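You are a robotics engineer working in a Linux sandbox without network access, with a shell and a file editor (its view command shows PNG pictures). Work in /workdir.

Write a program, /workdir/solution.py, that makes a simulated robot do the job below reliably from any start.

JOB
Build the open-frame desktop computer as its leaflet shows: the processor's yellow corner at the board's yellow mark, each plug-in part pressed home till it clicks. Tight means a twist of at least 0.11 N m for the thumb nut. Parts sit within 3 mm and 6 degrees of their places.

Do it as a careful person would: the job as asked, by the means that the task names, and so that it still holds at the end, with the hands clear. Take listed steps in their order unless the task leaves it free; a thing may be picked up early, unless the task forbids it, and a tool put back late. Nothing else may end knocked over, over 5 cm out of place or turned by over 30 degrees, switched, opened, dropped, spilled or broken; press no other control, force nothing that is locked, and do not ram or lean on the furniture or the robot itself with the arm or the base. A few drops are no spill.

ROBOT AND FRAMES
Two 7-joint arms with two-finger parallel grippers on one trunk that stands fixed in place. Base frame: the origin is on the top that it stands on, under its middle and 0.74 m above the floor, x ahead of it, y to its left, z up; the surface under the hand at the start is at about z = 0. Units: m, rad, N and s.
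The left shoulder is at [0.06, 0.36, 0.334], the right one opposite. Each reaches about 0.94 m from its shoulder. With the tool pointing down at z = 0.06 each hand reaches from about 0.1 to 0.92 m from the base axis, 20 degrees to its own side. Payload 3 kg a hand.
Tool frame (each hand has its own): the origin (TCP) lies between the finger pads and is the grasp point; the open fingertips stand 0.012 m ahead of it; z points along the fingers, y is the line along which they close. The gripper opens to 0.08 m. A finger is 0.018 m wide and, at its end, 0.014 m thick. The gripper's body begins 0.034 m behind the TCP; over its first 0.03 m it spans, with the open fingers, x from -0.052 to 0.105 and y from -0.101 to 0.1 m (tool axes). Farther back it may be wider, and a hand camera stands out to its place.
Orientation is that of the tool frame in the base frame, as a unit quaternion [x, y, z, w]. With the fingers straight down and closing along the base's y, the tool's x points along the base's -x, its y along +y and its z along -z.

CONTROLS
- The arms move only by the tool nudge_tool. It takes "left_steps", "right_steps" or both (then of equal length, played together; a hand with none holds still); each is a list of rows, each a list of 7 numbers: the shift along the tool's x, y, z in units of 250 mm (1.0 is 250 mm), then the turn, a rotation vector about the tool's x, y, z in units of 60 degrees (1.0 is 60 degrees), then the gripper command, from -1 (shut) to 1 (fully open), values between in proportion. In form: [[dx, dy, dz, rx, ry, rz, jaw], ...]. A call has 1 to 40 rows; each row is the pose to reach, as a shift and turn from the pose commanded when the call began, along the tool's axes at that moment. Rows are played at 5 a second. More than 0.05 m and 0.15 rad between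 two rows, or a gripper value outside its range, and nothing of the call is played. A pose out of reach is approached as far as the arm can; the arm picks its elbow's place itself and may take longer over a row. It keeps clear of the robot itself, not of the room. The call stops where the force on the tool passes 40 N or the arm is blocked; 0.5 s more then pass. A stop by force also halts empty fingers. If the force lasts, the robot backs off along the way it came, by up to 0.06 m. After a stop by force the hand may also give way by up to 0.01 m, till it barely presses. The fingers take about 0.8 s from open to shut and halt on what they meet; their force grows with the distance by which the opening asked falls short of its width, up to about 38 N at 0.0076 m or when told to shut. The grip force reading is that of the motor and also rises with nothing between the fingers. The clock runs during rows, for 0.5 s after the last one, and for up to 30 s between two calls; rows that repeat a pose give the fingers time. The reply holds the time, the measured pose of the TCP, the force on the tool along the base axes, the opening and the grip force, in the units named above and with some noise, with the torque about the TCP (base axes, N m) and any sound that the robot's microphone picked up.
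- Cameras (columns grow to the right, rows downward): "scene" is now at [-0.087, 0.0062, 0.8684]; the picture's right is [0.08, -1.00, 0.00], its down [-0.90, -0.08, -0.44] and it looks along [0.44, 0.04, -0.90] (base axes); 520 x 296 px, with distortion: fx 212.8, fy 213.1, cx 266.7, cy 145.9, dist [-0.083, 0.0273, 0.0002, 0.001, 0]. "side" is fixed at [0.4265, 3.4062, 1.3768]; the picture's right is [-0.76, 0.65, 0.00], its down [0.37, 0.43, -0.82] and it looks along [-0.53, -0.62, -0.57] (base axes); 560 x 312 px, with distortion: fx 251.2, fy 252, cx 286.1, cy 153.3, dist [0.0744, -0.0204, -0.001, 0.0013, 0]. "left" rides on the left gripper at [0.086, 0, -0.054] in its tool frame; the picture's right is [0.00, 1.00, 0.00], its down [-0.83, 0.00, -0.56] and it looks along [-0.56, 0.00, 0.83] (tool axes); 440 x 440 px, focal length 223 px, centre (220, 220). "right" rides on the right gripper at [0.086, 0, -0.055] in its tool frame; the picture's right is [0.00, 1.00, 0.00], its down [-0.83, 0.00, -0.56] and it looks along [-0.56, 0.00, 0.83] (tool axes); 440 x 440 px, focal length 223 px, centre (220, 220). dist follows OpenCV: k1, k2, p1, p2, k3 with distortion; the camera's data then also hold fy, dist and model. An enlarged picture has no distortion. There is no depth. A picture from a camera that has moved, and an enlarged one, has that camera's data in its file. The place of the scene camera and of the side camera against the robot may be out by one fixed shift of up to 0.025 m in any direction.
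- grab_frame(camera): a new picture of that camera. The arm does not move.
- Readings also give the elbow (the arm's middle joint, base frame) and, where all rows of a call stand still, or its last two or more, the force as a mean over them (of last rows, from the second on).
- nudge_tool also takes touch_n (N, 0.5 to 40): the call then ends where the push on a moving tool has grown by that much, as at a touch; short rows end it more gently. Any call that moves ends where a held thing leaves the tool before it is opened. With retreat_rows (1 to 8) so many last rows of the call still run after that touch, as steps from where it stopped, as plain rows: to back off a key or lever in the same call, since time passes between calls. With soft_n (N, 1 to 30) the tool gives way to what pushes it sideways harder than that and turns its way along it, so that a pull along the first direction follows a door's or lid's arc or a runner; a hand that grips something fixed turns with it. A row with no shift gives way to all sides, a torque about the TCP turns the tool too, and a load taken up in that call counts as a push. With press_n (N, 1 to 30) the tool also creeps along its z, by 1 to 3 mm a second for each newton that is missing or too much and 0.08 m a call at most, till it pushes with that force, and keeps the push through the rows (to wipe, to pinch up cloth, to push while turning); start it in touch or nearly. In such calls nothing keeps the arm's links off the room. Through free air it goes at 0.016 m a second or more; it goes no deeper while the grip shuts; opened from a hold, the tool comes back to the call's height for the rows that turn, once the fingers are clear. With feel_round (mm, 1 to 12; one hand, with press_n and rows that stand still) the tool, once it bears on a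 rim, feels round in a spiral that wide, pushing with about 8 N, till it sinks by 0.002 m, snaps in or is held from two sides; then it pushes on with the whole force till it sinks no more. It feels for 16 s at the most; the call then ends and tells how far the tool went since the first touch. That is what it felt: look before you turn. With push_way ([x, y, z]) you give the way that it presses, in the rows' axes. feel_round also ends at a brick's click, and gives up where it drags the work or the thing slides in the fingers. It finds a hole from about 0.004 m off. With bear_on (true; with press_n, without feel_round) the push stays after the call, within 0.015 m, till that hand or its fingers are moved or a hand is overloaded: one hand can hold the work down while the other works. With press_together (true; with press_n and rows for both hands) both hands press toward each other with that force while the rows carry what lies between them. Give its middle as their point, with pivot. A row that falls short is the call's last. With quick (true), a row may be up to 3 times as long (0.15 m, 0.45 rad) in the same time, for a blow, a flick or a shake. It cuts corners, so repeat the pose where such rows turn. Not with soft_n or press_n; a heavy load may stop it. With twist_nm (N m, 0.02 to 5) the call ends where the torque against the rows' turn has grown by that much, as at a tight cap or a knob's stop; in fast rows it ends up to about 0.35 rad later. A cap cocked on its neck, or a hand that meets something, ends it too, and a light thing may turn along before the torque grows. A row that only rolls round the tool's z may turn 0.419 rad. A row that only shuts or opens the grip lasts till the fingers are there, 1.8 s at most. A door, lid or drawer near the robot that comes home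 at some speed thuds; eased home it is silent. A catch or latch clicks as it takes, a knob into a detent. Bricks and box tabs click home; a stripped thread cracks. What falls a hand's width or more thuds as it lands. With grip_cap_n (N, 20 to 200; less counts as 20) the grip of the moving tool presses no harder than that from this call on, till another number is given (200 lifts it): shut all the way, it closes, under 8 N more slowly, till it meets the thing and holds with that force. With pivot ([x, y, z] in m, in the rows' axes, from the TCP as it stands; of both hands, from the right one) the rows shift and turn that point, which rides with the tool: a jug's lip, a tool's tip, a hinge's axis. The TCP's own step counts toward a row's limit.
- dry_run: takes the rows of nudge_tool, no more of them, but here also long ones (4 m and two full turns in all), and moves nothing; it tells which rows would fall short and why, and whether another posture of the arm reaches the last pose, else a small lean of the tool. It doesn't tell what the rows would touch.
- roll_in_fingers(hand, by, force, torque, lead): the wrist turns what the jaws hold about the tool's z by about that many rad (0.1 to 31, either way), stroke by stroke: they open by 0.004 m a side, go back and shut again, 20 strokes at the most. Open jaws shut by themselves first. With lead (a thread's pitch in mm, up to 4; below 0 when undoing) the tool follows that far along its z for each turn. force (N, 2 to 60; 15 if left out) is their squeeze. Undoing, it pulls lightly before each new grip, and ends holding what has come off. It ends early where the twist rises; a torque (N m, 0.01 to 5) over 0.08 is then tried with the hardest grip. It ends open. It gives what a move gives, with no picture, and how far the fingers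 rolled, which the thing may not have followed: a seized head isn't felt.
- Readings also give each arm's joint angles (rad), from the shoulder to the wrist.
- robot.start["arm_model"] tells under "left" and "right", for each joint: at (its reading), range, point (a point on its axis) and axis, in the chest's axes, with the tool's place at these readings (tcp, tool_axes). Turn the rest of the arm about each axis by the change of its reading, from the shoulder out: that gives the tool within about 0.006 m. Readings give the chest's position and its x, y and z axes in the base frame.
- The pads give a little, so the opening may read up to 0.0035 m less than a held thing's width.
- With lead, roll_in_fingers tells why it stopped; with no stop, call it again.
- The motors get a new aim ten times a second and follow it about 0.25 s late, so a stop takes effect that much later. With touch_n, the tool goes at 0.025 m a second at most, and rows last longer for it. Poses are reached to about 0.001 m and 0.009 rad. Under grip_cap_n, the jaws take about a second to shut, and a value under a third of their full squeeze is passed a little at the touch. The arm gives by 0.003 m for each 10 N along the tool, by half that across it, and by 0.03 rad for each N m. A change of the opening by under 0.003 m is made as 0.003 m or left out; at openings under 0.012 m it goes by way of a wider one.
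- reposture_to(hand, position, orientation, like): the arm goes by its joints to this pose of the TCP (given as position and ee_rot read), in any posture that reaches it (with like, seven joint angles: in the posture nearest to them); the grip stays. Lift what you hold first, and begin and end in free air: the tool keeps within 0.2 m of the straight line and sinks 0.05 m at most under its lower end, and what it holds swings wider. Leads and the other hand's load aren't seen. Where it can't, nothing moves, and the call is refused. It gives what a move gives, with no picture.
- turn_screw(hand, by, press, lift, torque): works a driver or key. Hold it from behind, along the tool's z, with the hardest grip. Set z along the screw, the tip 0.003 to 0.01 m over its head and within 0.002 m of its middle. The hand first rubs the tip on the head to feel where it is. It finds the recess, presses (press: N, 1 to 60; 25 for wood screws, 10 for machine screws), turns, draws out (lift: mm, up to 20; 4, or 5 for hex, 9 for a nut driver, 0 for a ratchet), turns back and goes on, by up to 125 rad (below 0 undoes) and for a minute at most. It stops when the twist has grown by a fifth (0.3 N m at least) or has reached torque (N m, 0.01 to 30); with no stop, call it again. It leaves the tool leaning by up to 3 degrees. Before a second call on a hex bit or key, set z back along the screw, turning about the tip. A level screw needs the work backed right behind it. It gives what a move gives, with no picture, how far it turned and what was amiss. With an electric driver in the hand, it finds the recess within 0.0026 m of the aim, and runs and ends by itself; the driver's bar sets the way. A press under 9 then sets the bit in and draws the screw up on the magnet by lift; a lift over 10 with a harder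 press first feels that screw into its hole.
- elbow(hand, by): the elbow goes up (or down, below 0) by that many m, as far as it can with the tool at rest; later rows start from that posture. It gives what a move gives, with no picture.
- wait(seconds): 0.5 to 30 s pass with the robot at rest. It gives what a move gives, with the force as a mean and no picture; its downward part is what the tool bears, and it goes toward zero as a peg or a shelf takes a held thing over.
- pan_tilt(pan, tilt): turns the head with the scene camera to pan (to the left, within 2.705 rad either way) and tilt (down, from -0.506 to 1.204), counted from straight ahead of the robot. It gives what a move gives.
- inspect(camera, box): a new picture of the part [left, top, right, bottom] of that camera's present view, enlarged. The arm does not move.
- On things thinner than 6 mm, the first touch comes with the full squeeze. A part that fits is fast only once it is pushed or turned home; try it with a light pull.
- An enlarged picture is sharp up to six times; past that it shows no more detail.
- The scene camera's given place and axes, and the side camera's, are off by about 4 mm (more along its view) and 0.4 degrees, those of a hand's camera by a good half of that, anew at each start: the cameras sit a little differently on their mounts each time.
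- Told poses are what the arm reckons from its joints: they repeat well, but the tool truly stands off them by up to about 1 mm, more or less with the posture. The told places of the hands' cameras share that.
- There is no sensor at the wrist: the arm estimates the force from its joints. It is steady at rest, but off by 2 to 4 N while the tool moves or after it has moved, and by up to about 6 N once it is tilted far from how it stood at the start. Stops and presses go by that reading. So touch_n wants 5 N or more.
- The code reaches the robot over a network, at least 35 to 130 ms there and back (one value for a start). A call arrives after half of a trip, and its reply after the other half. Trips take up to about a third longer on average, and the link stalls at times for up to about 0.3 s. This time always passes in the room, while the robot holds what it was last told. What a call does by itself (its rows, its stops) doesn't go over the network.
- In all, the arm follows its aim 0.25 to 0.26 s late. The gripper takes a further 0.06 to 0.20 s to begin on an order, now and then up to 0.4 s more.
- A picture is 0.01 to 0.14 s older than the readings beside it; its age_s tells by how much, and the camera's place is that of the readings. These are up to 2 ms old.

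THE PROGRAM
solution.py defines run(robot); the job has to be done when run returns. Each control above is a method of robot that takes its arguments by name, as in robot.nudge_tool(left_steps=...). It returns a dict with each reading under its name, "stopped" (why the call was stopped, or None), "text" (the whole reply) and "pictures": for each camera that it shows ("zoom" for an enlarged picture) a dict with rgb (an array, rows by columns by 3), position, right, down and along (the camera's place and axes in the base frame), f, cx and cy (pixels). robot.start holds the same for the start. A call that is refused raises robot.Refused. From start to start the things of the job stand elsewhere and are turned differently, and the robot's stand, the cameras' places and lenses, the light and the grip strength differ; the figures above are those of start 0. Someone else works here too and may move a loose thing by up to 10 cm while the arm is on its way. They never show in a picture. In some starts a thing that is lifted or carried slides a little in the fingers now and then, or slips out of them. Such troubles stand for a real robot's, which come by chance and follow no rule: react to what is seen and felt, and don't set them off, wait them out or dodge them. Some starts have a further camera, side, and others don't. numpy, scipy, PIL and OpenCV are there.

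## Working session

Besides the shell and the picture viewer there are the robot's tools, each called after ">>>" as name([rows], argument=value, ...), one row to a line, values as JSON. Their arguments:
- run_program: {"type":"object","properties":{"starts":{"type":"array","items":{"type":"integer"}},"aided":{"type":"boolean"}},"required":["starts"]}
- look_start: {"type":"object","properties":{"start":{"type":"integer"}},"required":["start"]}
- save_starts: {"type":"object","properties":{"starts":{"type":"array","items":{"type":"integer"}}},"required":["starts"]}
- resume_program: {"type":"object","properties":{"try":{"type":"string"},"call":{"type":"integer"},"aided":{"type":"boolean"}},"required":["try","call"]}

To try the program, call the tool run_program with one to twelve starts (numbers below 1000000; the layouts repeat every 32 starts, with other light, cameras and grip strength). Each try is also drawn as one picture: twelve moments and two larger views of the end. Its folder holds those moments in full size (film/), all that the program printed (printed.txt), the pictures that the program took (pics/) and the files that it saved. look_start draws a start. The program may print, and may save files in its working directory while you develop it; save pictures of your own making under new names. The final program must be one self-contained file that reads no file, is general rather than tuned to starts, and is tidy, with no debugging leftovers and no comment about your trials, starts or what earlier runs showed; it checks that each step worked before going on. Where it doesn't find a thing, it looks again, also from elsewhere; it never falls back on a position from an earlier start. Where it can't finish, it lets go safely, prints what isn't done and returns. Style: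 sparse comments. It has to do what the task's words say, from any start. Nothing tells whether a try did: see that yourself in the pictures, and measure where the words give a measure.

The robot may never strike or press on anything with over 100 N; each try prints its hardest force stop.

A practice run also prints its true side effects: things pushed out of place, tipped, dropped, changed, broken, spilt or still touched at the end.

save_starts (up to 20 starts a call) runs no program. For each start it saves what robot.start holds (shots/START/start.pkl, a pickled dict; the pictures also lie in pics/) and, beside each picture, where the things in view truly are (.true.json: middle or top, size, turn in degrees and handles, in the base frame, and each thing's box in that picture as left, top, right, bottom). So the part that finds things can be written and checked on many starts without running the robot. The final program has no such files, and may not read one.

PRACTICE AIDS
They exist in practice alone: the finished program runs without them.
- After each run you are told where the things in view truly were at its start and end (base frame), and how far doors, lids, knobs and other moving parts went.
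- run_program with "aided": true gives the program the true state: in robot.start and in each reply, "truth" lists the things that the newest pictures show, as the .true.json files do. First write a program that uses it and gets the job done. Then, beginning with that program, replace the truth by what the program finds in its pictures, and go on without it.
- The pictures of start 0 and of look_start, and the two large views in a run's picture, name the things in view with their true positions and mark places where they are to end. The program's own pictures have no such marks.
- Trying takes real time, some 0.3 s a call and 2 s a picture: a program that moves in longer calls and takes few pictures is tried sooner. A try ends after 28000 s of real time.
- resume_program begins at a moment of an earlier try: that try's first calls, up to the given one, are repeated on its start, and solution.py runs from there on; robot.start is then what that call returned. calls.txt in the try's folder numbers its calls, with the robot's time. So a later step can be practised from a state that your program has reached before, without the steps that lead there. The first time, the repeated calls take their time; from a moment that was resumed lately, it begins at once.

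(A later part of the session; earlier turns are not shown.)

```bash
cd /workdir; cat dev/p0_base.py dev/p1_fit.py
```

```text
"""Builds the open-frame desktop computer. Lengths are in mm, angles in degrees unless named otherwise."""
import contextlib
import functools
import itertools

import cv2
import numpy as np
from scipy.ndimage import median_filter, percentile_filter
from scipy.spatial import ConvexHull
from scipy.spatial.transform import Rotation

norm = np.linalg.norm


class Trouble(Exception):
    pass


class Lost(Exception):
    """The part at hand is not where it was thought to be."""


# ---------------------------------------------------------------- poses

def pose(x=0.0, y=0.0, z=0.0, rx=0.0, ry=0.0, rz=0.0):
    T = np.eye(4)
    T[:3, :3] = Rotation.from_euler('xyz', [rx, ry, rz], degrees=True).as_matrix()
    T[:3, 3] = x, y, z
    return T


def twist(v):
    T = np.eye(4)
    T[:3, :3] = Rotation.from_rotvec(v[3:], degrees=True).as_matrix()
    T[:3, 3] = v[:3]
    return T


def untwist(T):
    return np.r_[T[:3, 3], Rotation.from_matrix(T[:3, :3]).as_rotvec(degrees=True)]


def inv(T):
    S = np.eye(4)
    S[:3, :3] = T[:3, :3].T
    S[:3, 3] = -T[:3, :3].T @ T[:3, 3]
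    return S


def rigid(T):
    return twist(untwist(T))


def apply(T, P):
    return np.asarray(P, float) @ T[:3, :3].T + T[:3, 3]


def shifted(T, x=0.0, y=0.0, z=0.0):
    return pose(x, y, z) @ T


def turned(T, about, **angles):
    return pose(*about, **angles) @ pose(*-np.asarray(about)) @ T


def yaw_of(T):
    return np.degrees(np.arctan2(T[1, 0], T[0, 0]))


def unit(v):
    return v / np.maximum(norm(v, axis=-1, keepdims=True), 1e-9)


def gap(A, B):
    d = untwist(inv(A) @ B)
    return norm(d[:3]), norm(d[3:])


def near(A, B, shift, turn):
    return bool((np.array(gap(A, B)) < (shift, turn)).all())


# ---------------------------------------------------------------- shapes and their fit to pictures

def features(rgb):
    c = np.log(np.asarray(rgb, np.float32) + 12)
    r, g, b = c[..., 0], c[..., 1], c[..., 2]
    return np.stack([0.3 * r + 0.5 * g + 0.2 * b, r - g, 0.5 * (r + g) - b], -1)


# Tones as `features` gives them: brightness, red against green, yellow against blue.
PAINT = dict(
    any=None, table=(4.78, 0.02, 0.06), frame=(3.97, 0, -0.05), stripe=(4.75, 0.58, 0.68), pcb=(4.25, -0.38, 0.08),
    gold=(4.7, 0.22, 0.7), cream=(5.15, 0.03, 0.13), black=(4.0, 0, 0.02), steel=(5.0, 0.03, 0.08),
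    red=(4.15, 1.3, 0.8), teal=(4.2, -1.15, -0.48), orange=(4.9, 0.62, 0.87), purple=(4.4, 0.7, -0.5),
    yellow=(5.1, 0.25, 1.15), rack=(4.75, 0.32, 0.61), white=(5.38, 0.03, 0.09), blue=(4.1, -0.35, -0.6),
    green=(4.6, -0.8, 0.25), fins=(4.8, 0.03, 0.08), mouth=None, finger=None)
PAINTS = list(PAINT)
TONES = np.array([c or (0, 0, 0) for c in PAINT.values()])
KNOWN = np.array([c is not None for c in PAINT.values()])
TELLING = KNOWN & np.array([p != 'steel' for p in PAINTS])
TABLE, GOLD, FINS = (PAINTS.index(p) for p in ('table', 'gold', 'fins'))
PALE = np.array([p in ('cream', 'white') for p in PAINTS])
HALO = 1.0  # pixels by which blur may swell or shrink an outline


class Solid:
    """A convex body. Edges blunter than `crease` degrees count only where they are its outline."""

    def __init__(self, points, paint, crease=40.0, weight=1.0):
        self.points = np.asarray(points, float)
        self.paint, self.crease, self.weight = paint, crease, weight
        hull = ConvexHull(self.points)
        planes = hull.equations
        self.planes = planes[np.unique(planes.round(5), axis=0, return_index=True)[1]]
        self.edges = []
        for i, (corners, others) in enumerate(zip(hull.simplices, hull.neighbors)):
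            for k, j in enumerate(others):
                if j > i and planes[i, :3] @ planes[j, :3] < 0.99999:
                    self.edges.append((*self.points[np.delete(corners, k)], planes[i, :3], planes[j, :3]))

    def moved(self, T):
        return Solid(apply(T, self.points), self.paint, self.crease, self.weight)


def box(x0, x1, y0, y1, z0, z1, paint, bevel=0.0, **more):
    corners = np.array(list(itertools.product((x0, x1), (y0, y1), (z0, z1))), float)
    if not bevel:
        return Solid(corners, paint, **more)
    inward = np.sign(corners.mean(0) - corners) * bevel
    return Solid(np.vstack([corners + inward * m for m in 1 - np.eye(3)]), paint, crease=80.0, **more)


def prism(outline, z0, z1, paint, **more):
    return Solid([(x, y, z) for x, y in outline for z in (z0, z1)], paint, **more)


def circle(x, y, r, n=24):
    a = np.arange(n) * 2 * np.pi / n
    return np.c_[x + r * np.cos(a), y + r * np.sin(a)]


def lathe(x, y, profile, paint, n=24, **more):
    return Solid([(*p, z) for r, z in profile for p in circle(x, y, r, n)], paint, **more)


def disc(x, y, r, z, paint, n=24, **more):
    return prism(circle(x, y, r, n), z - 0.02, z, paint, **more)


def rounded(x0, x1, y0, y1, r):
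    return np.vstack([circle(x, y, r, 16) for x in (x0 + r, x1 - r) for y in (y0 + r, y1 - r)])


class Shape:
    def __init__(self, solids, step=2.0):
        self.solids = list(solids)
        self.planes = np.vstack([s.planes for s in self.solids])
        self.first = np.cumsum([0] + [len(s.planes) for s in self.solids])
        self.paint = np.array([PAINTS.index(s.paint) for s in self.solids])
        self.middles = np.array([s.points.mean(0) for s in self.solids])
        self.radii = np.array([norm(s.points - m, axis=1).max() for s, m in zip(self.solids, self.middles)])
        self.points = np.vstack([s.points for s in self.solids])
        self.middle, self.half = (self.points.min(0) + self.points.max(0)) / 2, np.ptp(self.points, axis=0) / 2
        self.radius = norm(self.points - self.middle, axis=1).max()
        rows = []
        for i, s in enumerate(self.solids):
            for a, b, n1, n2 in s.edges:
                length = norm(b - a)
                if length > 0.25 and s.weight:
                    n = max(1, round(length / step))
                    sharp = n1 @ n2 < np.cos(np.radians(s.crease))
                    share = s.weight * min(1.0, 1.5 * length / n / step)
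                    rows += [np.r_[a + (b - a) * (k + 0.5) / n, (b - a) / length, n1, n2, sharp, share, i]
                             for k in range(n)]
        self.samples = np.array(rows).reshape(-1, 15)
        self.edges = self.samples[:, :3].T.copy()

    def distance(self, P):
        """A lower bound on each point's distance; below zero inside."""
        heights = self.planes[:, :3] @ P.T + self.planes[:, 3:]
        if len(P) < 60:
            return np.maximum.reduceat(heights, self.first[:-1]).min(0)
        return np.min([heights[a:b].max(0) for a, b in zip(self.first, self.first[1:])], 0)

    def cast(self, eye, rays):
        """Distance, paint and face normal of the first hit of each unit ray."""
        far = np.full(len(rays), np.inf)
        paint, normal = np.zeros(len(rays), int), np.zeros((len(rays), 3))
        to = self.middles - eye
        passing = (to * to).sum(1) - (rays @ to.T) ** 2 < self.radii ** 2
        for i in np.flatnonzero(passing.any(0)):
            ids = np.flatnonzero(passing[:, i])
            planes = self.planes[self.first[i]:self.first[i + 1]]
            slope = rays[ids] @ planes[:, :3].T
            t = -(planes[:, :3] @ eye + planes[:, 3]) / np.where(np.abs(slope) < 1e-9, 1e-9, slope)
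            entry = np.where(slope < -1e-9, t, -np.inf)
            face, enter = entry.argmax(1), entry.max(1)
            hit = (enter < np.where(slope >= -1e-9, t, np.inf).min(1)) & (enter > 0) & (enter < far[ids])
            far[ids[hit]], paint[ids[hit]], normal[ids[hit]] = enter[hit], self.paint[i], planes[face[hit], :3]
        return far, paint, normal


class View:
    """A picture with its camera's pose T, and the (shape, pose) pairs known to stand in it."""

    def __init__(self, picture, T, others=()):
        self.rgb = np.ascontiguousarray(picture['rgb'], np.uint8)
        self.f, self.c = picture['f'], np.array([picture['cx'], picture['cy']]) - 0.5
        self.T, self.others, self.moving, self.close = T, list(others), {}, False
        self.size = np.array(self.rgb.shape[1::-1])
        self.blurred = {}

    def tones(self, blur):
        if blur not in self.blurred:
            self.blurred[blur] = features(cv2.GaussianBlur(self.rgb.astype(np.float32), (0, 0), blur))
        return self.blurred[blur]

    def project(self, P):
        Q = apply(inv(self.T), P)
        return Q[..., :2] / np.maximum(Q[..., 2:], 1.0) * self.f + self.c

    def rays(self, uv):
        xy = (np.asarray(uv, float) - self.c) / self.f
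        return unit(np.concatenate([xy, np.ones_like(xy[..., :1])], -1) @ self.T[:3, :3].T)

    def on_level(self, uv, z):
        rays = self.rays(uv)
        return self.T[:3, 3] + rays * ((z - self.T[2, 3]) / np.minimum(rays[..., 2:], -1e-3))

    def inside(self, uv, margin=2.0):
        return ((uv >= margin) & (uv <= self.size - 1 - margin)).all(-1)

    def sample(self, uv, blur=0.8):
        flat = uv.reshape(-1, 2).astype(np.float32)
        grid = np.vstack([flat, np.zeros((256 - len(flat) % 256, 2), np.float32)]).reshape(-1, 256, 2)
        out = cv2.remap(self.tones(blur), grid, None, cv2.INTER_LINEAR, borderMode=cv2.BORDER_REPLICATE)
        return out.reshape(-1, 3)[:len(flat)].reshape(*uv.shape[:-1], 3)

    def cast(self, uv, things):
        rays = self.rays(uv)
        far, paint = np.full(len(rays), np.inf), np.zeros(len(rays), int)
        normal, which = np.zeros((len(rays), 3)), np.full(len(rays), -1)
        for i, (shape, T) in enumerate(things):
            d, p, n = shape.cast(apply(inv(T), self.T[:3, 3]), rays @ T[:3, :3])
            hit = d < far
            far[hit], paint[hit], normal[hit], which[hit] = d[hit], p[hit], n[hit] @ T[:3, :3].T, i
        return far, paint, normal, which


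class Outline:
    """The edges that a shape at pose T shows in a view, with the change of tone expected across each."""

    def __init__(self, shape, T, view, ground='any', most=900):
        s = shape.samples
        sight = apply(inv(T), view.T[:3, 3]) - s[:, :3]
        a, b = (s[:, 6:9] * sight).sum(1) > 0, (s[:, 9:12] * sight).sum(1) > 0
        keep = ((a != b) | (a & b & (s[:, 12] > 0))) & view.inside(view.project(apply(T, s[:, :3])), 4)
        s = s[keep]
        if len(s) > most:
            s = s[np.random.default_rng(0).choice(len(s), most, replace=False)]
        P = apply(T, s[:, :3])
        uv = view.project(P)
        along = view.project(apply(T, s[:, :3] + s[:, 3:6])) - uv
        across = unit(along) @ np.array([[0.0, 1.0], [-1.0, 0.0]])
        far = norm(P - view.T[:3, 3], axis=1)
        aside = np.maximum(0.8, 0.15 * view.f / far)[:, None] * across
        things = [(shape, T)] + view.others
        (d1, p1, n1, w1), (d2, p2, n2, w2) = (view.cast(uv + k * aside, things) for k in (-1, 1))
        slack = 1.0 + 4 * far / view.f
        own = ((w1 == 0) & (d1 < far + 3 * slack)) | ((w2 == 0) & (d2 < far + 3 * slack))
        seen = own & (view.cast(uv, things)[0] > far - 0.6) & (np.minimum(d1, d2) > far - 3 * slack)
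        p1, p2 = (np.where(w < 0, PAINTS.index(ground), p) for p, w in ((p1, w1), (p2, w2)))
        flush = (p1 == p2) & ((n1 * n2).sum(1) > 0.9)
        keep = seen & ~flush & (norm(along, axis=1) > 0.3 * view.f / far)
        change = (TONES[p2] - TONES[p1]) * (KNOWN[p1] & KNOWN[p2])[:, None]
        change[:, 0] *= (PALE[p1] | PALE[p2]) & (np.abs(change[:, 0]) > 0.7)
        self.view, self.points, self.uv, self.across = view, s[keep, :3], uv[keep], across[keep]
        self.change = (unit(change) * (norm(change, axis=1) > 0.3)[:, None])[keep]
        self.glare = ((p2 == GOLD) * 1.0 - (p1 == GOLD))[keep, None]
        self.weight = (s[:, 13] * np.where(p1 == p2, 0.35, 1.0))[keep]
        if view.close and keep.any():
            evened = self.weight / ((self.across @ self.across.T) ** 8 @ self.weight + 6) ** 0.7
            self.weight = evened * self.weight.sum() / evened.sum()
        self.scale = (view.f / far)[keep]
        self.outward = ((w1 == 0) * 1.0 - (w2 == 0))[keep]
        self.samples = s[keep]  #dbg

    def strength(self, step):
        """How well changes of tone `step` (samples, places, 3) pass for these edges."""
        size = norm(step, axis=-1)
        agree = (step * self.change[:, None]).sum(-1) / (size + 1e-6)
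        agree = np.where(self.glare * step[..., 0] > 0.8 * size, np.maximum(agree, 0.3), agree)
        signed = self.change.any(1)[:, None]
        return size * np.where(signed, np.clip(0.45 + agree, 0, 1), 1.0)

    def profile(self, reach, stride):
        k = np.arange(-reach - 1, reach + 2) * stride
        tones = self.view.sample(self.uv[:, None] + k[:, None] * self.across[:, None], round(0.7 * stride, 1))
        return self.strength(tones[:, 2:] - tones[:, :-2])

    def slopes(self, T, axes):
        """Pixels that each edge moves across itself per mm or degree of a twist in the frame `axes`."""
        P = apply(inv(axes) @ T, self.points)
        return np.stack([((self.view.project(apply(axes @ twist(0.05 * e), P)) - self.uv) * self.across).sum(1)
                         for e in np.eye(6)], 1) / 0.05


def soft(strength):
    return strength ** 2 / (strength ** 2 + 0.12 ** 2)


def peaks(outline, reach, stride):
    r = outline.profile(reach + 1, stride)
    left, mid, right = r[:, :-2], r[:, 1:-1], r[:, 2:]
    k = np.arange(-reach, reach + 1)
    value = np.where((mid >= left) & (mid > right), mid / (mid + 0.25) * np.exp(-(k / reach) ** 2), 0)
    i, j = np.arange(len(r)), value.argmax(1)
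    a, b, c = left[i, j], mid[i, j], right[i, j]
    return (k[j] + 0.5 * (c - a) / np.maximum(2 * b - a - c, 1e-6)) * stride, soft(b) * (value[i, j] > 0)


class Fit:
    def __init__(self, T, score, count):
        self.T, self.score = T, score * count / (count + 4)


def refine(shape, T, views, free, ground='any', frame=None, reach=(1.5, 0.8, 0.5, 0.4)):
    """Least-squares fit of the edges. `free`: how far the pose may be off along the six axes of `frame`."""
    free = np.maximum(np.r_[free, HALO], 1e-4)
    local = pose(*shape.middle) if frame is None else inv(T) @ frame
    total, score, count = np.zeros(7), 0.0, 0.0
    for span in reach:
        outlines = [o for o in (Outline(shape, T, v, ground) for v in views) if len(o.uv) > 3]
        if not outlines:
            return Fit(T, 0.0, 0.0)
        axes, rows = T @ local, []
        for o in outlines:
            scale = span * np.median(o.scale)
            pixels = max(2.0, scale)
            stride = max(1.0, round(pixels / 6))
            offset, found = peaks(o, int(np.ceil(pixels / stride)), stride)
            trust = np.full(len(o.uv), min(1.0, 100 / o.weight.sum()) / (0.4 * max(1.0, scale)) ** 2)
            rows.append(np.c_[o.slopes(T, axes), o.outward, offset, found, o.weight, trust, np.full(len(o.uv), pixels)])
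        rows = np.vstack(rows)
        J, (offset, found, weight, trust, pixels) = rows[:, :7], rows[:, 7:].T
        step = np.zeros(7)
        for width in (1.0, 0.6, 0.4, 0.3, 0.3):
            w = trust * weight * found / (1 + ((offset - J @ step) / (width * pixels)) ** 2) ** 2
            step = np.linalg.solve(J.T * w @ J + np.diag(free ** -2.0), J.T * w @ offset - total / free ** 2)
        T, total[:6] = rigid(axes @ twist(step[:6]) @ inv(local)), total[:6] + step[:6]
        good = found * np.exp(-((offset - J @ step) / (0.6 * pixels)) ** 2)
        score, count = (weight * good).sum() / weight.sum(), weight.sum()
    return Fit(T, score, count)


def scan(shape, T, views, shifts, ground='any', grain=1.0, most=300):
    """Scores the shape at pose T moved by each of `shifts`; `grain` is their spacing."""
    total, count = np.zeros(len(shifts)), 8.0
    for view in views:
        o = Outline(shape, T, view, ground, most)
        if len(o.uv) < 4:
            continue
        stride = max(1.0, round(0.6 * grain * np.median(o.scale)))
        uv = view.project(apply(T, o.points)[:, None] + shifts)
        a, b = (view.sample(uv + k * stride * o.across[:, None], round(0.7 * stride, 1)) for k in (-1, 1))
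        total += o.weight @ (soft(0.6 * o.strength(b - a)) * view.inside(uv))
        count += o.weight.sum()
    return total / count


def off_colour(shape, T, views):
    """How far the hues on the shape's faces are from their paints."""
    errors = []
    for view in views:
        corners = view.project(apply(T, shape.points))
        uv = np.random.default_rng(0).uniform(corners.min(0), corners.max(0), (2500, 2))
        uv = uv[view.inside(uv)]
        _, paint, _, which = view.cast(uv, [(shape, T)] + view.others)
        for p in np.unique(paint[(which == 0) & KNOWN[paint]]):
            seen = uv[(which == 0) & (paint == p)]
            if len(seen) > 10:
                errors.append(norm(np.median(view.sample(seen), 0)[1:] - TONES[p, 1:]))
    return np.mean(errors or [1.0])


def grid(spans, grain):
    return np.array(list(itertools.product(*(np.arange(-round(s / grain), round(s / grain) + 1) * grain
                                             for s in spans))))


def search(shape, guesses, views, shifts, free, ground='any', grain=1.0, frame=None, tries=3):
    """Tries each guess at each shift and refines the best few."""
    ranked = []
    for T in guesses:
        scores = scan(shape, T, views, shifts, ground, grain)
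        for _ in range(max(1, tries // len(guesses))):
            best = shifts[scores.argmax()]
            ranked.append((scores.max(), shifted(T, *best)))
            scores[norm(shifts[:, :2] - best[:2], axis=1) < 1.5 * grain] = 0
    ranked.sort(key=lambda pair: -pair[0])
    reach = tuple(r for r in (4.0, 2.5) if r < 1.6 * grain) + (1.5, 0.8, 0.5, 0.4)
    fits = [refine(shape, T, views, free, ground, frame, reach) for score, T in ranked[:tries]
            if score >= ranked[0][0] - abs(ranked[0][0]) / 2]
    return max(fits, key=lambda fit: fit.score)
```

```bash
cd /workdir; cat dev/p2_find.py dev/p2_stray.py; cat dev/ck.py; cat dev/dev.py; cat mk.py
```

```text
# ---------------------------------------------------------------- finding parts in a picture

def paint_distance(tones, paint):
    """Squared distance from a paint, which may look paler or stronger, and darker or brighter, than it is."""
    hue, grey = TONES[paint, 1:] - TONES[TABLE, 1:], tones[..., 1:3] - TONES[TABLE, 1:]
    strong = norm(hue)
    share = np.clip(grey @ hue / (strong ** 2 + 1e-6), 0.5, 1.3)
    off = norm(grey - share[..., None] * hue, axis=-1) / (0.1 + 0.12 * strong)
    glare = (tones[..., 0] > 5.25) & (paint == GOLD)
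    return np.minimum(np.where(glare, 1.0, 9.0),
                      off ** 2 + ((tones[..., 0] - TONES[paint, 0]) / (0.3 + 0.45 * min(strong, 1.0))) ** 2)


def likeness(tones, paint, under):
    """From -1 to 1: is this tone rather the paint, or what would be seen there without it?"""
    if paint == FINS:
        return np.clip(np.minimum(2 * np.log(tones[..., 3] / 1.7), 3 - 0.5 * paint_distance(tones, paint)), -1, 1)
    other = np.zeros(tones.shape[:-1])
    for p in np.unique(under):
        other = np.where(under == p, paint_distance(tones, p), other)
    return np.clip((np.minimum(other, 6.0) - paint_distance(tones, paint)) / 4, -1, 1)


class Sight:
    """A view with the light taken out, judged by the things known to be in it."""

    def __init__(self, view):
        self.view = view
        u, v = np.meshgrid(*(np.arange(2, n, 5.0) for n in view.size))
        uv = np.stack([u, v], -1)
        far, paint, _, which = view.cast(uv.reshape(-1, 2), view.others)
        self.far, self.under = far.reshape(u.shape), np.where(which < 0, TABLE, paint).reshape(u.shape)
        light = view.sample(uv, 1.5) - TONES[self.under]
        self.light = np.stack([median_filter(light[..., k], 27, mode='mirror') for k in range(3)], -1)
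        cast = np.median(light[..., 1:], (0, 1))
        self.light[..., 1:] = self.light[..., 1:].clip(cast - 0.15, cast + 0.15)
        rough = cv2.GaussianBlur(np.abs(view.tones(0.6)[..., 0] - view.tones(2.0)[..., 0]), (0, 0), 2.0)[2::5, 2::5]
        self.rough = (rough + 1e-3) / (percentile_filter(rough, 20, 27, mode='mirror') + 2e-3)

    def cell(self, uv):
        j, i = np.moveaxis(np.clip(np.round((uv - 2) / 5).astype(int), 0, np.array(self.under.shape[::-1]) - 1), -1, 0)
        return i, j

    def at(self, uv):
        i, j = self.cell(uv)
        return np.concatenate([self.view.sample(uv) - self.light[i, j], self.rough[i, j, None]], -1), self.under[i, j]

    def painted(self, shape, T):
        """How well the faces of the shape at pose T show their paints, and what share of it is in sight."""
        corners = self.view.project(apply(T, shape.points))
        uv = np.random.default_rng(0).uniform(corners.min(0), corners.max(0), (900, 2))
        whole = (self.view.cast(uv, [(shape, T)])[3] == 0).sum()
        uv = uv[self.view.inside(uv)]
        _, paint, normal, which = self.view.cast(uv, [(shape, T)] + self.view.others)
        tones, under = self.at(uv)
        weight = (which == 0) * (0.3 + np.maximum(normal[:, 2], 0))
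        total, count = 0.0, 1e-6
        for p in np.unique(paint[(which == 0) & TELLING[paint]]):
            w = weight * (paint == p)
            total += w @ likeness(tones, p, under) / np.sqrt(w.sum())
            count += np.sqrt(w.sum())
        return total / count, (which == 0).sum() / (whole + 1)


class TopView:
    """A picture redrawn as a map of the bench, on which outlines are looked for."""
    LEVEL = 10.0

    def __init__(self, sight, grain, bounds):
        self.sight, self.grain, view = sight, grain, sight.view
        corners = view.on_level(np.array([(0, 0), (0, 1), (1, 0), (1, 1)]) * view.size, self.LEVEL)[:, :2]
        self.origin = np.maximum(corners.min(0), bounds[0])
        counts = np.maximum((np.minimum(corners.max(0), bounds[1]) - self.origin) // grain, 4).astype(int)
        x, y = np.meshgrid(*(np.arange(2 * n) * grain / 2 for n in counts), indexing='ij')
        uv = view.project(np.stack([x + self.origin[0], y + self.origin[1], 0 * x + self.LEVEL], -1))
        self.seen = view.inside(uv)[::2, ::2]
        self.tones, self.under = sight.at(uv[::2, ::2])
        dx, dy = np.gradient(cv2.GaussianBlur(view.sample(uv), (0, 0), 0.7), axis=(0, 1))
        ways = np.arange(8, dtype=np.float32) * np.pi / 8
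        steps = [soft(2 * norm(dx * np.cos(a) + dy * np.sin(a), axis=-1)) for a in ways]
        self.layers = {k: self.seen * cv2.dilate(steps[k] - 0.6 * steps[k - 4], np.ones((3, 3)))[::2, ::2]
                       for k in range(8)}

    def layer(self, key):
        if key not in self.layers:
            self.layers[key] = (self.seen * likeness(self.tones, PAINTS.index(key), self.under)).astype(np.float32)
        return self.layers[key]

    def matches(self, part, rest, most):
        """The best few poses of the part as it lies that way up, each with a score."""
        T, points, angles, paints, weights = stencil(part, rest)
        eye = self.sight.view.T[:3, 3]
        flat = points[:, :2] * ((eye[2] - self.LEVEL) / (eye[2] - points[:, 2:])) / self.grain
        pad = int(norm(flat, axis=1).max()) + 2
        layers = {key: np.pad(self.layer(key), pad) for key in [*range(8), *set(paints)]}
        span = 360 / max(1, part.turns) if abs(rest[2, 2]) > 0.9 else 360
        count = 1 if part.turns == 0 and abs(rest[2, 2]) > 0.9 else int(np.clip(pad * 2.6, 24, 90) * span / 360)
        (n, m), scores = self.seen.shape, []
        for yaw in np.arange(count) * span / count:
            keys = np.round((angles + yaw) / 22.5).astype(int) % 8
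            total = np.zeros((n, m), np.float32)
            cells = np.round(flat @ pose(rz=yaw)[:2, :2].T).astype(int) + pad
            for (i, j), key, w in zip(cells, [*keys, *paints], weights):
                total += w * layers[key][i:i + n, j:j + m]
            scores.append(total)
        best, turn = np.max(scores, 0), np.argmax(scores, 0)
        tops = np.argwhere((best >= cv2.dilate(best, np.ones((7, 7)))) & self.seen)
        found = []
        for i, j in sorted(tops, key=lambda ij: -best[ij[0], ij[1]])[:most]:
            spot = np.r_[self.origin + self.grain * np.array([i, j]), self.LEVEL]
            spot = eye + (spot - eye) * (eye[2] - np.median(points[:, 2])) / (eye[2] - self.LEVEL)
            found.append((best[i, j], pose(spot[0], spot[1], rz=turn[i, j] * span / count) @ T))
        return found


def level_under(point, things):
    down = np.array([[0.0, 0.0, -1.0]])
    drops = [shape.cast(apply(inv(T), (point[0], point[1], 900)), down @ T[:3, :3])[0][0] for shape, T in things]
    return 900 - min(drops + [900])


def spot(top, part, rests):
    """Places where the part seems to lie in one of these ways, as (score, pose)."""
    sight, view, found = top.sight, top.sight.view, []
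    for rest in rests:
        for match, T in top.matches(part, rest, 4 if part.turns else 8):
            middle, eye = apply(T, part.shape.middle), view.T[:3, 3]
            level = level_under(middle, view.others)
            if match < 0.42 or level > 16:
                continue
            T = shifted(T, *((eye - middle) * level / (eye[2] - middle[2])))
            spin = 5 if part.turns or abs(rest[2, 2]) < 0.9 else 0
            fit = refine(part.shape, T, [view], (3, 3, 2, 1, 1, spin), 'table', pose(*apply(T, part.shape.middle)),
                         top.grain * np.array([1.5, 1.0, 0.7, 0.6]))
            paints, share = sight.painted(part.shape, fit.T)
            if share > 0.45:
                middle, height = apply(fit.T, part.shape.middle), apply(T, part.shape.middle)[2]
                middle = eye + (middle - eye) * (eye[2] - height) / (eye[2] - middle[2])
                T = pose(*middle, rz=yaw_of(fit.T @ inv(T))) @ pose(*-apply(T, part.shape.middle)) @ T
                found.append((0.5 * match + (0.4 * fit.score + 0.15 * paints) * share, T))
    return sorted(found, key=lambda pair: -pair[0])


def laid(part, rest):
    points = apply(rest, part.shape.points)
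    low, high = points.min(0), points.max(0)
    return shifted(rest, -(low[0] + high[0]) / 2, -(low[1] + high[1]) / 2, -low[2])


def stencil(part, rest):
    """Edge points with their directions and face points with their paints, as seen from straight above."""
    T, rng = laid(part, rest), np.random.default_rng(1)
    f = 200 * 2000 / part.radius
    view = View(dict(rgb=np.zeros((440, 440, 3)), f=f, cx=220, cy=220), pose(0.1, 0.1, 2000, rx=180))
    outline = Outline(part.shape, T, view, 'table', 3000)
    edges = np.searchsorted(np.cumsum(outline.weight), (np.arange(56) + 0.5) / 56 * outline.weight.sum())
    uv = rng.uniform(20, 420, (3000, 2))
    far, paint, _, which = view.cast(uv, [(part.shape, T)])
    faces = []
    for p in np.unique(paint[(which == 0) & TELLING[paint]]):
        ids = np.flatnonzero((paint == p) & (which == 0))
        faces += list(ids[:round(0.4 * np.sqrt(len(ids)))])
    points = np.vstack([apply(T, outline.points[edges]), view.T[:3, 3] + view.rays(uv[faces]) * far[faces, None]])
    angles = np.degrees(np.arctan2(-outline.across[edges, 1], outline.across[edges, 0]))
    weights = np.r_[np.full(56, 1 / 56), np.full(len(faces), 0.5 / max(1, len(faces)))].astype(np.float32)
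    return T, points, angles, [PAINTS[p] for p in paint[faces]], weights


# ---------------------------------------------------------------- finding a part that may lie any way up

class Relief:
    """The heights of the known things, on a grid over the bench."""
    GRAIN = 2.0

    def __init__(self, things, bounds):
        self.origin = bounds[0]
        x, y = np.meshgrid(*(np.arange(a, b, self.GRAIN) for a, b in bounds.T), indexing='ij')
        self.points = np.stack([x, y, 0 * x], -1)
        for shape, T in things:
            corners = apply(T, shape.points)[:, :2]
            under = ((self.points[..., :2] > corners.min(0)) & (self.points[..., :2] < corners.max(0))).all(-1)
            eye = np.r_[corners.mean(0), 1e5]
            rays = unit(self.points[under] * (1, 1, 0) - eye)
            far = shape.cast(apply(inv(T), eye), rays @ T[:3, :3])[0]
            self.points[under, 2] = np.maximum(self.points[under, 2], eye[2] + rays[:, 2] * far)
        self.heights = cv2.erode(self.points[..., 2].astype(np.float32), np.ones((3, 3)))

    def gap(self, P):
        """How far each set of points could sink."""
        i, j = np.moveaxis(np.round((P[..., :2] - self.origin) / self.GRAIN).astype(int), -1, 0)
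        n, m = self.heights.shape
        return (P[..., 2] - self.heights[i.clip(0, n - 1), j.clip(0, m - 1)]).min(-1)


@functools.lru_cache(None)
def skin(part):
    """Points spread over the part, from its middle, with their paints and their normals scaled by area."""
    half, rows = part.shape.half, []
    counts = np.ceil(2 * half / np.sqrt(half @ np.roll(half, 1) / 28)).astype(int).clip(2)
    for axis, side in itertools.product(range(3), (-1, 1)):
        cuts = [(2 * np.arange(n) + 1 - n) / n * h if k != axis else [0] for k, (n, h) in enumerate(zip(counts, half))]
        way, cell = side * np.eye(3)[axis], np.delete(2 * half / counts, axis).prod()
        rays = unit(np.array(list(itertools.product(*cuts))) - 1e5 * way)
        far, paint, _ = part.shape.cast(part.shape.middle + 1e5 * way, rays)
        rows += [np.r_[1e5 * way + d * ray, cell * way, p] for d, ray, p in zip(far, rays, paint) if np.isfinite(d)]
    rows = np.array(rows, np.float32)
    return rows[:, :3], rows[:, 3:6], rows[:, 6].astype(int)


class Trace:
    """Where in a view each of a part's paints shows, unexplained by the known things, in patches of its size."""

    def __init__(self, view, part):
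        sight, self.view = Sight(view), view
        uv = np.stack(np.meshgrid(*(np.arange(0, n, 2.0) for n in view.size)), -1)
        tones, under = sight.at(uv)
        under = np.where(KNOWN[under], under, PAINTS.index('black'))
        other = np.min([np.where(cv2.dilate(np.uint8(under == p), np.ones((5, 5))), paint_distance(tones, p), 6)
                        for p in np.unique(under)], 0)
        self.far = sight.far[sight.cell(uv)]
        self.maps = np.zeros((len(PAINTS), *under.shape), np.float32)
        for p in np.unique(part.shape.paint[KNOWN[part.shape.paint]]):
            self.maps[p] = np.clip((other - paint_distance(tones, p)) / 4, -1, 1) * min(1.0, 0.4 + norm(TONES[p, 1:]))
        if FINS in part.shape.paint:
            finned = np.float32(likeness(tones, FINS, under))
            self.maps[FINS] = 0.6 * cv2.morphologyEx(finned, cv2.MORPH_OPEN, np.ones((8, 8)))
        span = 3.5 * np.sqrt(np.sort(part.shape.half)[1:].prod())
        side = int(span * view.f / norm(view.on_level(view.size / 2, 10) - view.T[:3, 3])) | 1
        for shows in self.maps:
            sprawl = cv2.blur(np.maximum(shows, 0), (side, side))
            shows *= np.where(shows > 0, np.clip(1.5 - sprawl / 0.3, 0, 1), 1)

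    def cells(self, P):
        """The points' places in the maps, and whether they are in sight."""
        uv = self.view.project(P)
        j, i = np.moveaxis((uv / 2 + 0.5).astype(int).clip(0, np.array(self.far.shape[::-1]) - 1), -1, 0)
        return i, j, self.view.inside(uv) & (norm(P - self.view.T[:3, 3], axis=-1) < self.far[i, j] + 6)


def traces_on(relief, traces, part):
    """The places where the part's paints show most."""
    P = relief.points + (0, 0, 1.5 * part.shape.half.min())
    total, count = np.zeros(P.shape[:2]), 0.7
    for trace in traces:
        i, j, seen = trace.cells(P)
        total, count = total + seen * trace.maps.max(0)[i, j], count + seen
    size = int(np.sort(part.shape.half)[1] / relief.GRAIN) * 2 + 1
    heat = cv2.GaussianBlur(total / count * (P[..., 2] < 110), (0, 0), size / 3)
    tops = np.argwhere(heat >= cv2.dilate(heat, np.ones((2 * size + 1, 2 * size + 1))))
    return [P[i, j] for i, j in sorted(tops, key=lambda ij: -heat[ij[0], ij[1]])[:6] if heat[i, j] > 0.25 * heat.max()]


def shown(traces, part, R, middles):
    """How well the part's paints show if it is turned by each of R about each of these middles."""
    points, normals, paints = skin(part)
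    P, total = points @ R.transpose(0, 2, 1) + middles[:, None], 0.0
    for trace in traces:
        i, j, seen = trace.cells(P)
        area = np.maximum(0, (unit(trace.view.T[:3, 3] - middles)[:, None] @ R)[:, 0] @ normals.T)
        total += (seen * area * trace.maps[paints, i, j]).sum(1)
    return total / (np.abs(normals).sum() / 6 * max(1, len(traces)))


def settle(relief, traces, part, place, reach, count=1500):
    """Lets many poses round the place compete; gives the best for each way up as (score, pose)."""
    traces = [trace for trace in traces if trace.cells(place + (0, 0, 20))[2]][:4]
    rng, lying = np.random.default_rng(0), Rotation.from_matrix([T[:3, :3] for T in ANY_WAY])

    def judged(turns, spots):
        R = turns.as_matrix().astype(np.float32)
        points = skin(part)[0] @ R.transpose(0, 2, 1) + spots[:, None] * (1, 1, 0)
        middles = spots - np.outer(relief.gap(points), (0, 0, 1))
        unlikely = 0.006 * np.abs(spots[:, 2]) + 0.03 * (1 - np.abs(R[:, 2]).max(1)) ** 0.5
        return shown(traces, part, R, middles) - unlikely, middles

    yaws = Rotation.from_rotvec(np.outer(rng.uniform(0, 7, 3 * count), (0, 0, 1)))
    turns = yaws * lying[rng.integers(6, size=3 * count)]
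    turns = Rotation.from_rotvec(rng.normal(size=(3 * count, 3)) * rng.choice((0, 0.3), (3 * count, 1))) * turns
    spots = np.r_[place[:2], 0] + rng.normal(size=(3 * count, 3)) * (reach / 2, reach / 2, 0)
    for spread in 0.2 * 0.72 ** np.arange(8):
        scores, _ = judged(turns, spots)
        ups = (turns.as_matrix()[:, 2] @ lying.as_matrix()[:, 2].T).argmax(1)
        best = np.concatenate([ids[np.argsort(-scores[ids])[:int(100 * spread) + 2]]
                               for ids in map(np.flatnonzero, ups == np.c_[:6])])
        heirs, noise = np.resize(best, count), rng.normal(size=(count, 6)) * spread * (np.c_[:count] >= len(best))
        noise *= rng.random((count, 6)) < 0.6
        turns = Rotation.from_rotvec(noise[:, :3] * min(2, 35 / part.radius + 0.4)) * turns[heirs]
        spots = spots[heirs] + noise[:, 3:] * (20 + part.radius / 4)
    turns, spots = turns[:len(best)], spots[:len(best)]
    (scores, middles), found = judged(turns, spots), []
    for k in np.argsort(-scores):
        T = pose(*middles[k]) @ twist(np.r_[0, 0, 0, turns[k].as_rotvec(degrees=True)]) @ pose(*-part.shape.middle)
        if all(T[2, :3] @ other[2, :3] < 0.9 for _, other in found):
            found.append((scores[k], T))
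    return found


def flattened(relief, part, T):
    """The pose next to T in which the part lies level on what is under it."""
    middle, up = apply(T, part.shape.middle), np.eye(3)[np.abs(T[2, :3]).argmax()] * np.sign(T[2, :3])
    if part.turns == 0 and abs(T[2, 2]) < 0.7:
        up = unit(T[2, :3] * (1, 1, 0))
    turn = Rotation.align_vectors([(0, 0, 1)], [T[:3, :3] @ up])[0].as_rotvec(degrees=True)
    T = pose(*middle) @ twist(np.r_[0, 0, 0, turn]) @ pose(*-middle) @ T
    return shifted(T, z=-relief.gap(apply(T, np.vstack([part.shape.points, part.shape.middle + skin(part)[0]]))))


def pin_down(relief, views, part, place, hints=()):
    """The part's pose from close views of the place, with a score; `hints` are poses that it may well have."""
    traces, starts, options = [Trace(view, part) for view in views], [], []
    found = settle(relief, traces, part, place, 6 + part.radius / 3)
    for guess in [T for score, T in found[:4] if score > 0.5 * found[0][0]]:
        for T in [guess] + [guess @ turn for turn in part.rivals if (guess @ turn)[2, :3] @ guess[2, :3] > 0.7]:
            level = flattened(relief, part, T)
            starts.append((T, (3, 3, 0), (3, 3, 3, 6, 6, 5), 0))
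            if near(level @ pose(*part.shape.middle), T @ pose(*part.shape.middle), 7, 25):
                starts.append((level, (3, 3, 0), (3, 3, 0.4, 0, 0, 5), 0.06))
    starts += [(T, (6, 6, 6), (3, 3, 3, 2, 2, 3), 0.04) for T in hints]
    for T, spans, free, bonus in starts:
        middle, spin = apply(T, part.shape.middle), min(5.0, 130 / part.radius)
        guesses = [turned(T, middle, rz=k * spin) for k in range(-3, 4) if part.turns or abs(T[2, 2]) < 0.9 or k == 0]
        fit = search(part.shape, guesses, views, grid(spans, 1.5), free, 'table', 1.6, pose(*middle))
        paints = shown(traces, part, fit.T[None, :3, :3], apply(fit.T, [part.shape.middle]))[0]
        paints = np.clip(paints, 0.3 if part in DRAB else -1, 1.2)
        options.append((fit.score + bonus + 0.5 * paints - 0.3 * off_colour(part.shape, fit.T, views), fit.T))
        log('    option', paints, fit.score, options[-1][0], bonus, show(fit.T))  #dbg
    return max(options, key=lambda option: option[0], default=(0, None))


import glob,os,sys
os.makedirs('/tmp/ck',exist_ok=True)
_src=''.join(open(p).read() for p in sorted(glob.glob('/workdir/dev/p[0-9]_*.py')))+'\n'+open('/workdir/dev/dev.py').read().replace("open('log.txt', 'w')","sys.stdout")
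open('/tmp/ck/all.py','w').write(_src); exec(compile(_src,'/tmp/ck/all.py','exec'))
class Dummy: n=0
def state(run,label): return restore(open(f'/workdir/runs/{run}/ck_{label}.pk','rb').read(),Dummy())
exec(open('/workdir/dev/plot.py').read())
import pickle, time, traceback, json, base64, warnings
warnings.filterwarnings('ignore', 'Gimbal')
np.set_printoptions(suppress=True, precision=2, linewidth=200)
LOG = open('log.txt', 'w')
PARTS = {k: v for k, v in globals().items() if isinstance(v, Part)}
def log(*a):
    print(*[round(float(x), 2) if isinstance(x, (float, np.floating)) else ','.join('%.1f' % v for v in x) if isinstance(x, np.ndarray) and x.ndim == 1 else x for x in a], file=LOG, flush=True)
def tilt_of(T): return np.degrees(np.arccos(np.clip(T[2, 2], -1, 1)))
def wrap(angle, period=360.0): return (angle + period / 2) % period - period / 2
def show(T):
    return np.r_[T[:3, 3], Rotation.from_matrix(T[:3, :3]).as_euler('xyz', degrees=True)]
class Spy:
    def __init__(s, robot):
        s.r = robot; s.start = robot.start; s.Refused = robot.Refused; s.n = 0; s.full = open('full.txt', 'w'); s.t = 0; s.t0 = time.time()
    def __getattr__(s, name):
        def f(**kw):
            s.n += 1
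            brief = {k: (np.round(v[-1], 3).tolist(), len(v)) if k.endswith('_steps') else v for k, v in kw.items()}
            try: r = getattr(s.r, name)(**kw)
            except s.Refused as e:
                log('#%d' % s.n, name, 'REFUSED', e); print('#%d' % s.n, name, brief, 'REFUSED', e, file=s.full, flush=True); raise
            print('#%d' % s.n, name, brief, '\n' + r['text'], file=s.full, flush=True)
            s.t = r.get('t', s.t)
            if name == 'inspect' or name == 'wait' and 'heard' not in r['text'] and not r['stopped']: pass
            else:
                extra = [l for l in r['text'].split('\n') if l and not l.startswith(('t:', 'left_', 'right_', 'chest', 'head pan', 'left joints allow', 'right joints allow', 'stops so far'))]
                side = kw.get('hand') or ('left' if 'left_steps' in kw else 'right')
                opts = {k: v for k, v in kw.items() if not k.endswith('_steps') and k not in ('hand', 'position', 'orientation', 'like')}
                if (extra or set(opts) - {'touch_n', 'pan', 'tilt'} or r['stopped']) and side + '_position' in r:
                    log('#%d' % s.n, name, opts, 'z %.1f F' % (1000 * r[side + '_position'][2]), np.array(r[side + '_contact_force']), 'Mz', r[side + '_moment'][2], 'w %.1f' % (1000 * r[side + '_grip_width']), ' | '.join(extra).replace('the force on the tool changed by as much as was asked', 'TOUCH').replace("; the commanded pose now lies on the row's line, as far along as the tool got", ' (on line)'))
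            return r
        return f
def checkpoint(job, label, *_):
    import io, sys, types
    def plain(o, memo):
        if isinstance(o, Spy): return ('@', 'robot')
        if isinstance(o, Part): return ('@', [k for k, v in PARTS.items() if v is o][0])
        if type(o).__name__ in ('Thing', 'Arm', 'Bench', 'Job', 'Chain', 'Seat', 'Grip'):
            if id(o) not in memo:
                memo[id(o)] = None; memo[id(o)] = (type(o).__name__, {k: plain(v, memo) for k, v in o.__dict__.items()})
            return ('#', id(o))
        if isinstance(o, list): return [plain(x, memo) for x in o]
        if isinstance(o, tuple): return ('()', [plain(x, memo) for x in o])
        if isinstance(o, dict): return ('{}', [(plain(k, memo), plain(v, memo)) for k, v in o.items()])
        if isinstance(o, View): return None
        return o
    memo = {}; root = plain(job, memo)
    pickle.dump((job.robot.n, root, memo), open('ck_%s.pk' % label, 'wb'))
    log('== checkpoint', label, 'call', job.robot.n, 't', job.robot.t, 'real %.0f' % (time.time() - job.robot.t0))
def restore(data, robot):
    n, root, memo = pickle.loads(data); made = {k: object.__new__(globals()[c]) for k, (c, _) in memo.items()}
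    def back(o):
        if isinstance(o, list): return [back(x) for x in o]
        if isinstance(o, tuple):
            t, v = o
            return (robot if v == 'robot' else PARTS[v]) if t == '@' else made[v] if t == '#' else tuple(back(x) for x in v) if t == '()' else {back(a): back(b) for a, b in v}
        return o
    for k, (c, d) in memo.items(): made[k].__dict__.update({a: back(b) for a, b in d.items()})
    robot.n = n
    for o in made.values():
        for a, v in dict(Bench=dict(refused=[], barren=[], sweeps=1), Job=dict(undone=[], missing=None, moves=0, fell=False), Thing=dict(doubtful=False, origin=np.eye(4)), Arm=dict(attitude=hand_down(0, 0, 0))).get(type(o).__name__, {}).items(): o.__dict__.setdefault(a, v)
    job = back(root); job.bench.footing = job.bench.things[0]
    return job
def dump(tag, robot, views, shape, T0, T):
    names = {id(p.shape): k for k, p in PARTS.items()}
    def name(sh): return names.get(id(sh)) or [(s.points, s.paint) for s in sh.solids]
    pickle.dump(dict(shape=name(shape), T0=T0, T=T, views=[dict(rgb=v.rgb, f=v.f, c=v.c, T=v.T, others=[(name(s), X) for s, X in v.others]) for v in views]), open('%03d_%s.pk' % (robot.n, tag), 'wb'))
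"""mk.py final | mk.py dev [main.py] [TRY LABEL]"""
import sys,glob,base64,pickle,re
parts=sorted(glob.glob('dev/p[0-9]_*.py'))
src=''.join(open(p).read() for p in parts)
if sys.argv[1]=='final':
    src=''.join(l for l in src.splitlines(True) if not l.rstrip().endswith('#dbg'))
    src=src.rstrip()+'\n'
else:
    src+='\n'+open('dev/dev.py').read()+'\nSTATE = None\n'
    if len(sys.argv)>4:
        d=open(f'runs/{sys.argv[3]}/ck_{sys.argv[4]}.pk','rb').read()
        src+='STATE = base64.b64decode(%r)\n'%base64.b64encode(d).decode(); print('try',sys.argv[3],'call',pickle.loads(d)[0])
    src+=open('dev/'+sys.argv[2]).read()
open('solution.py','w').write(src); compile(src,'solution.py','exec')
```

```bash
cd /workdir; ls runs/054_start164 runs/054_start164/pics | head -60; python3 -c "
from PIL import Image; import glob,collections
print(collections.Counter(Image.open(f).size for f in glob.glob('runs/054_start167/pics/*.png')))"; tail -5 runs/054_start164/log.txt; cat runs/054_start164/printed.txt | tail
```

```text
runs/054_start164:
calls.txt
film
film.png
full.txt
log.txt
pics
printed.txt
solution.py

runs/054_start164/pics:
000_left.json
000_left.png
000_right.json
000_right.png
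000_scene.json
000_scene.png
000_side.json
000_side.png
006_zoom.json
006_zoom.png
009_zoom.json
009_zoom.png
014_zoom.json
014_zoom.png
017_zoom.json
017_zoom.png
020_zoom.json
020_zoom.png
021_zoom.json
021_zoom.png
026_zoom.json
026_zoom.png
032_zoom.json
032_zoom.png
036_zoom.json
036_zoom.png
039_zoom.json
039_zoom.png
043_zoom.json
043_zoom.png
049_zoom.json
049_zoom.png
053_zoom.json
053_zoom.png
056_zoom.json
056_zoom.png
060_zoom.json
060_zoom.png
063_zoom.json
063_zoom.png
067_zoom.json
067_zoom.png
073_zoom.json
073_zoom.png
077_zoom.json
077_zoom.png
080_zoom.json
080_zoom.png
084_zoom.json
Counter({(440, 440): 186, (520, 295): 2, (520, 296): 1, (560, 312): 1})
found thumb nut 1.17 175.1,7.5,0.0,0.0,0.0,0.0
found spacer 1.17 439.0,300.8,0.0,0.0,0.0,-0.0
found spacer 1.16 454.0,143.2,0.0,0.0,0.0,0.0
found spacer 1.14 592.3,195.5,0.0,0.0,0.0,0.0
found spacer 1.14 272.3,328.9,0.0,0.0,0.0,0.0
```

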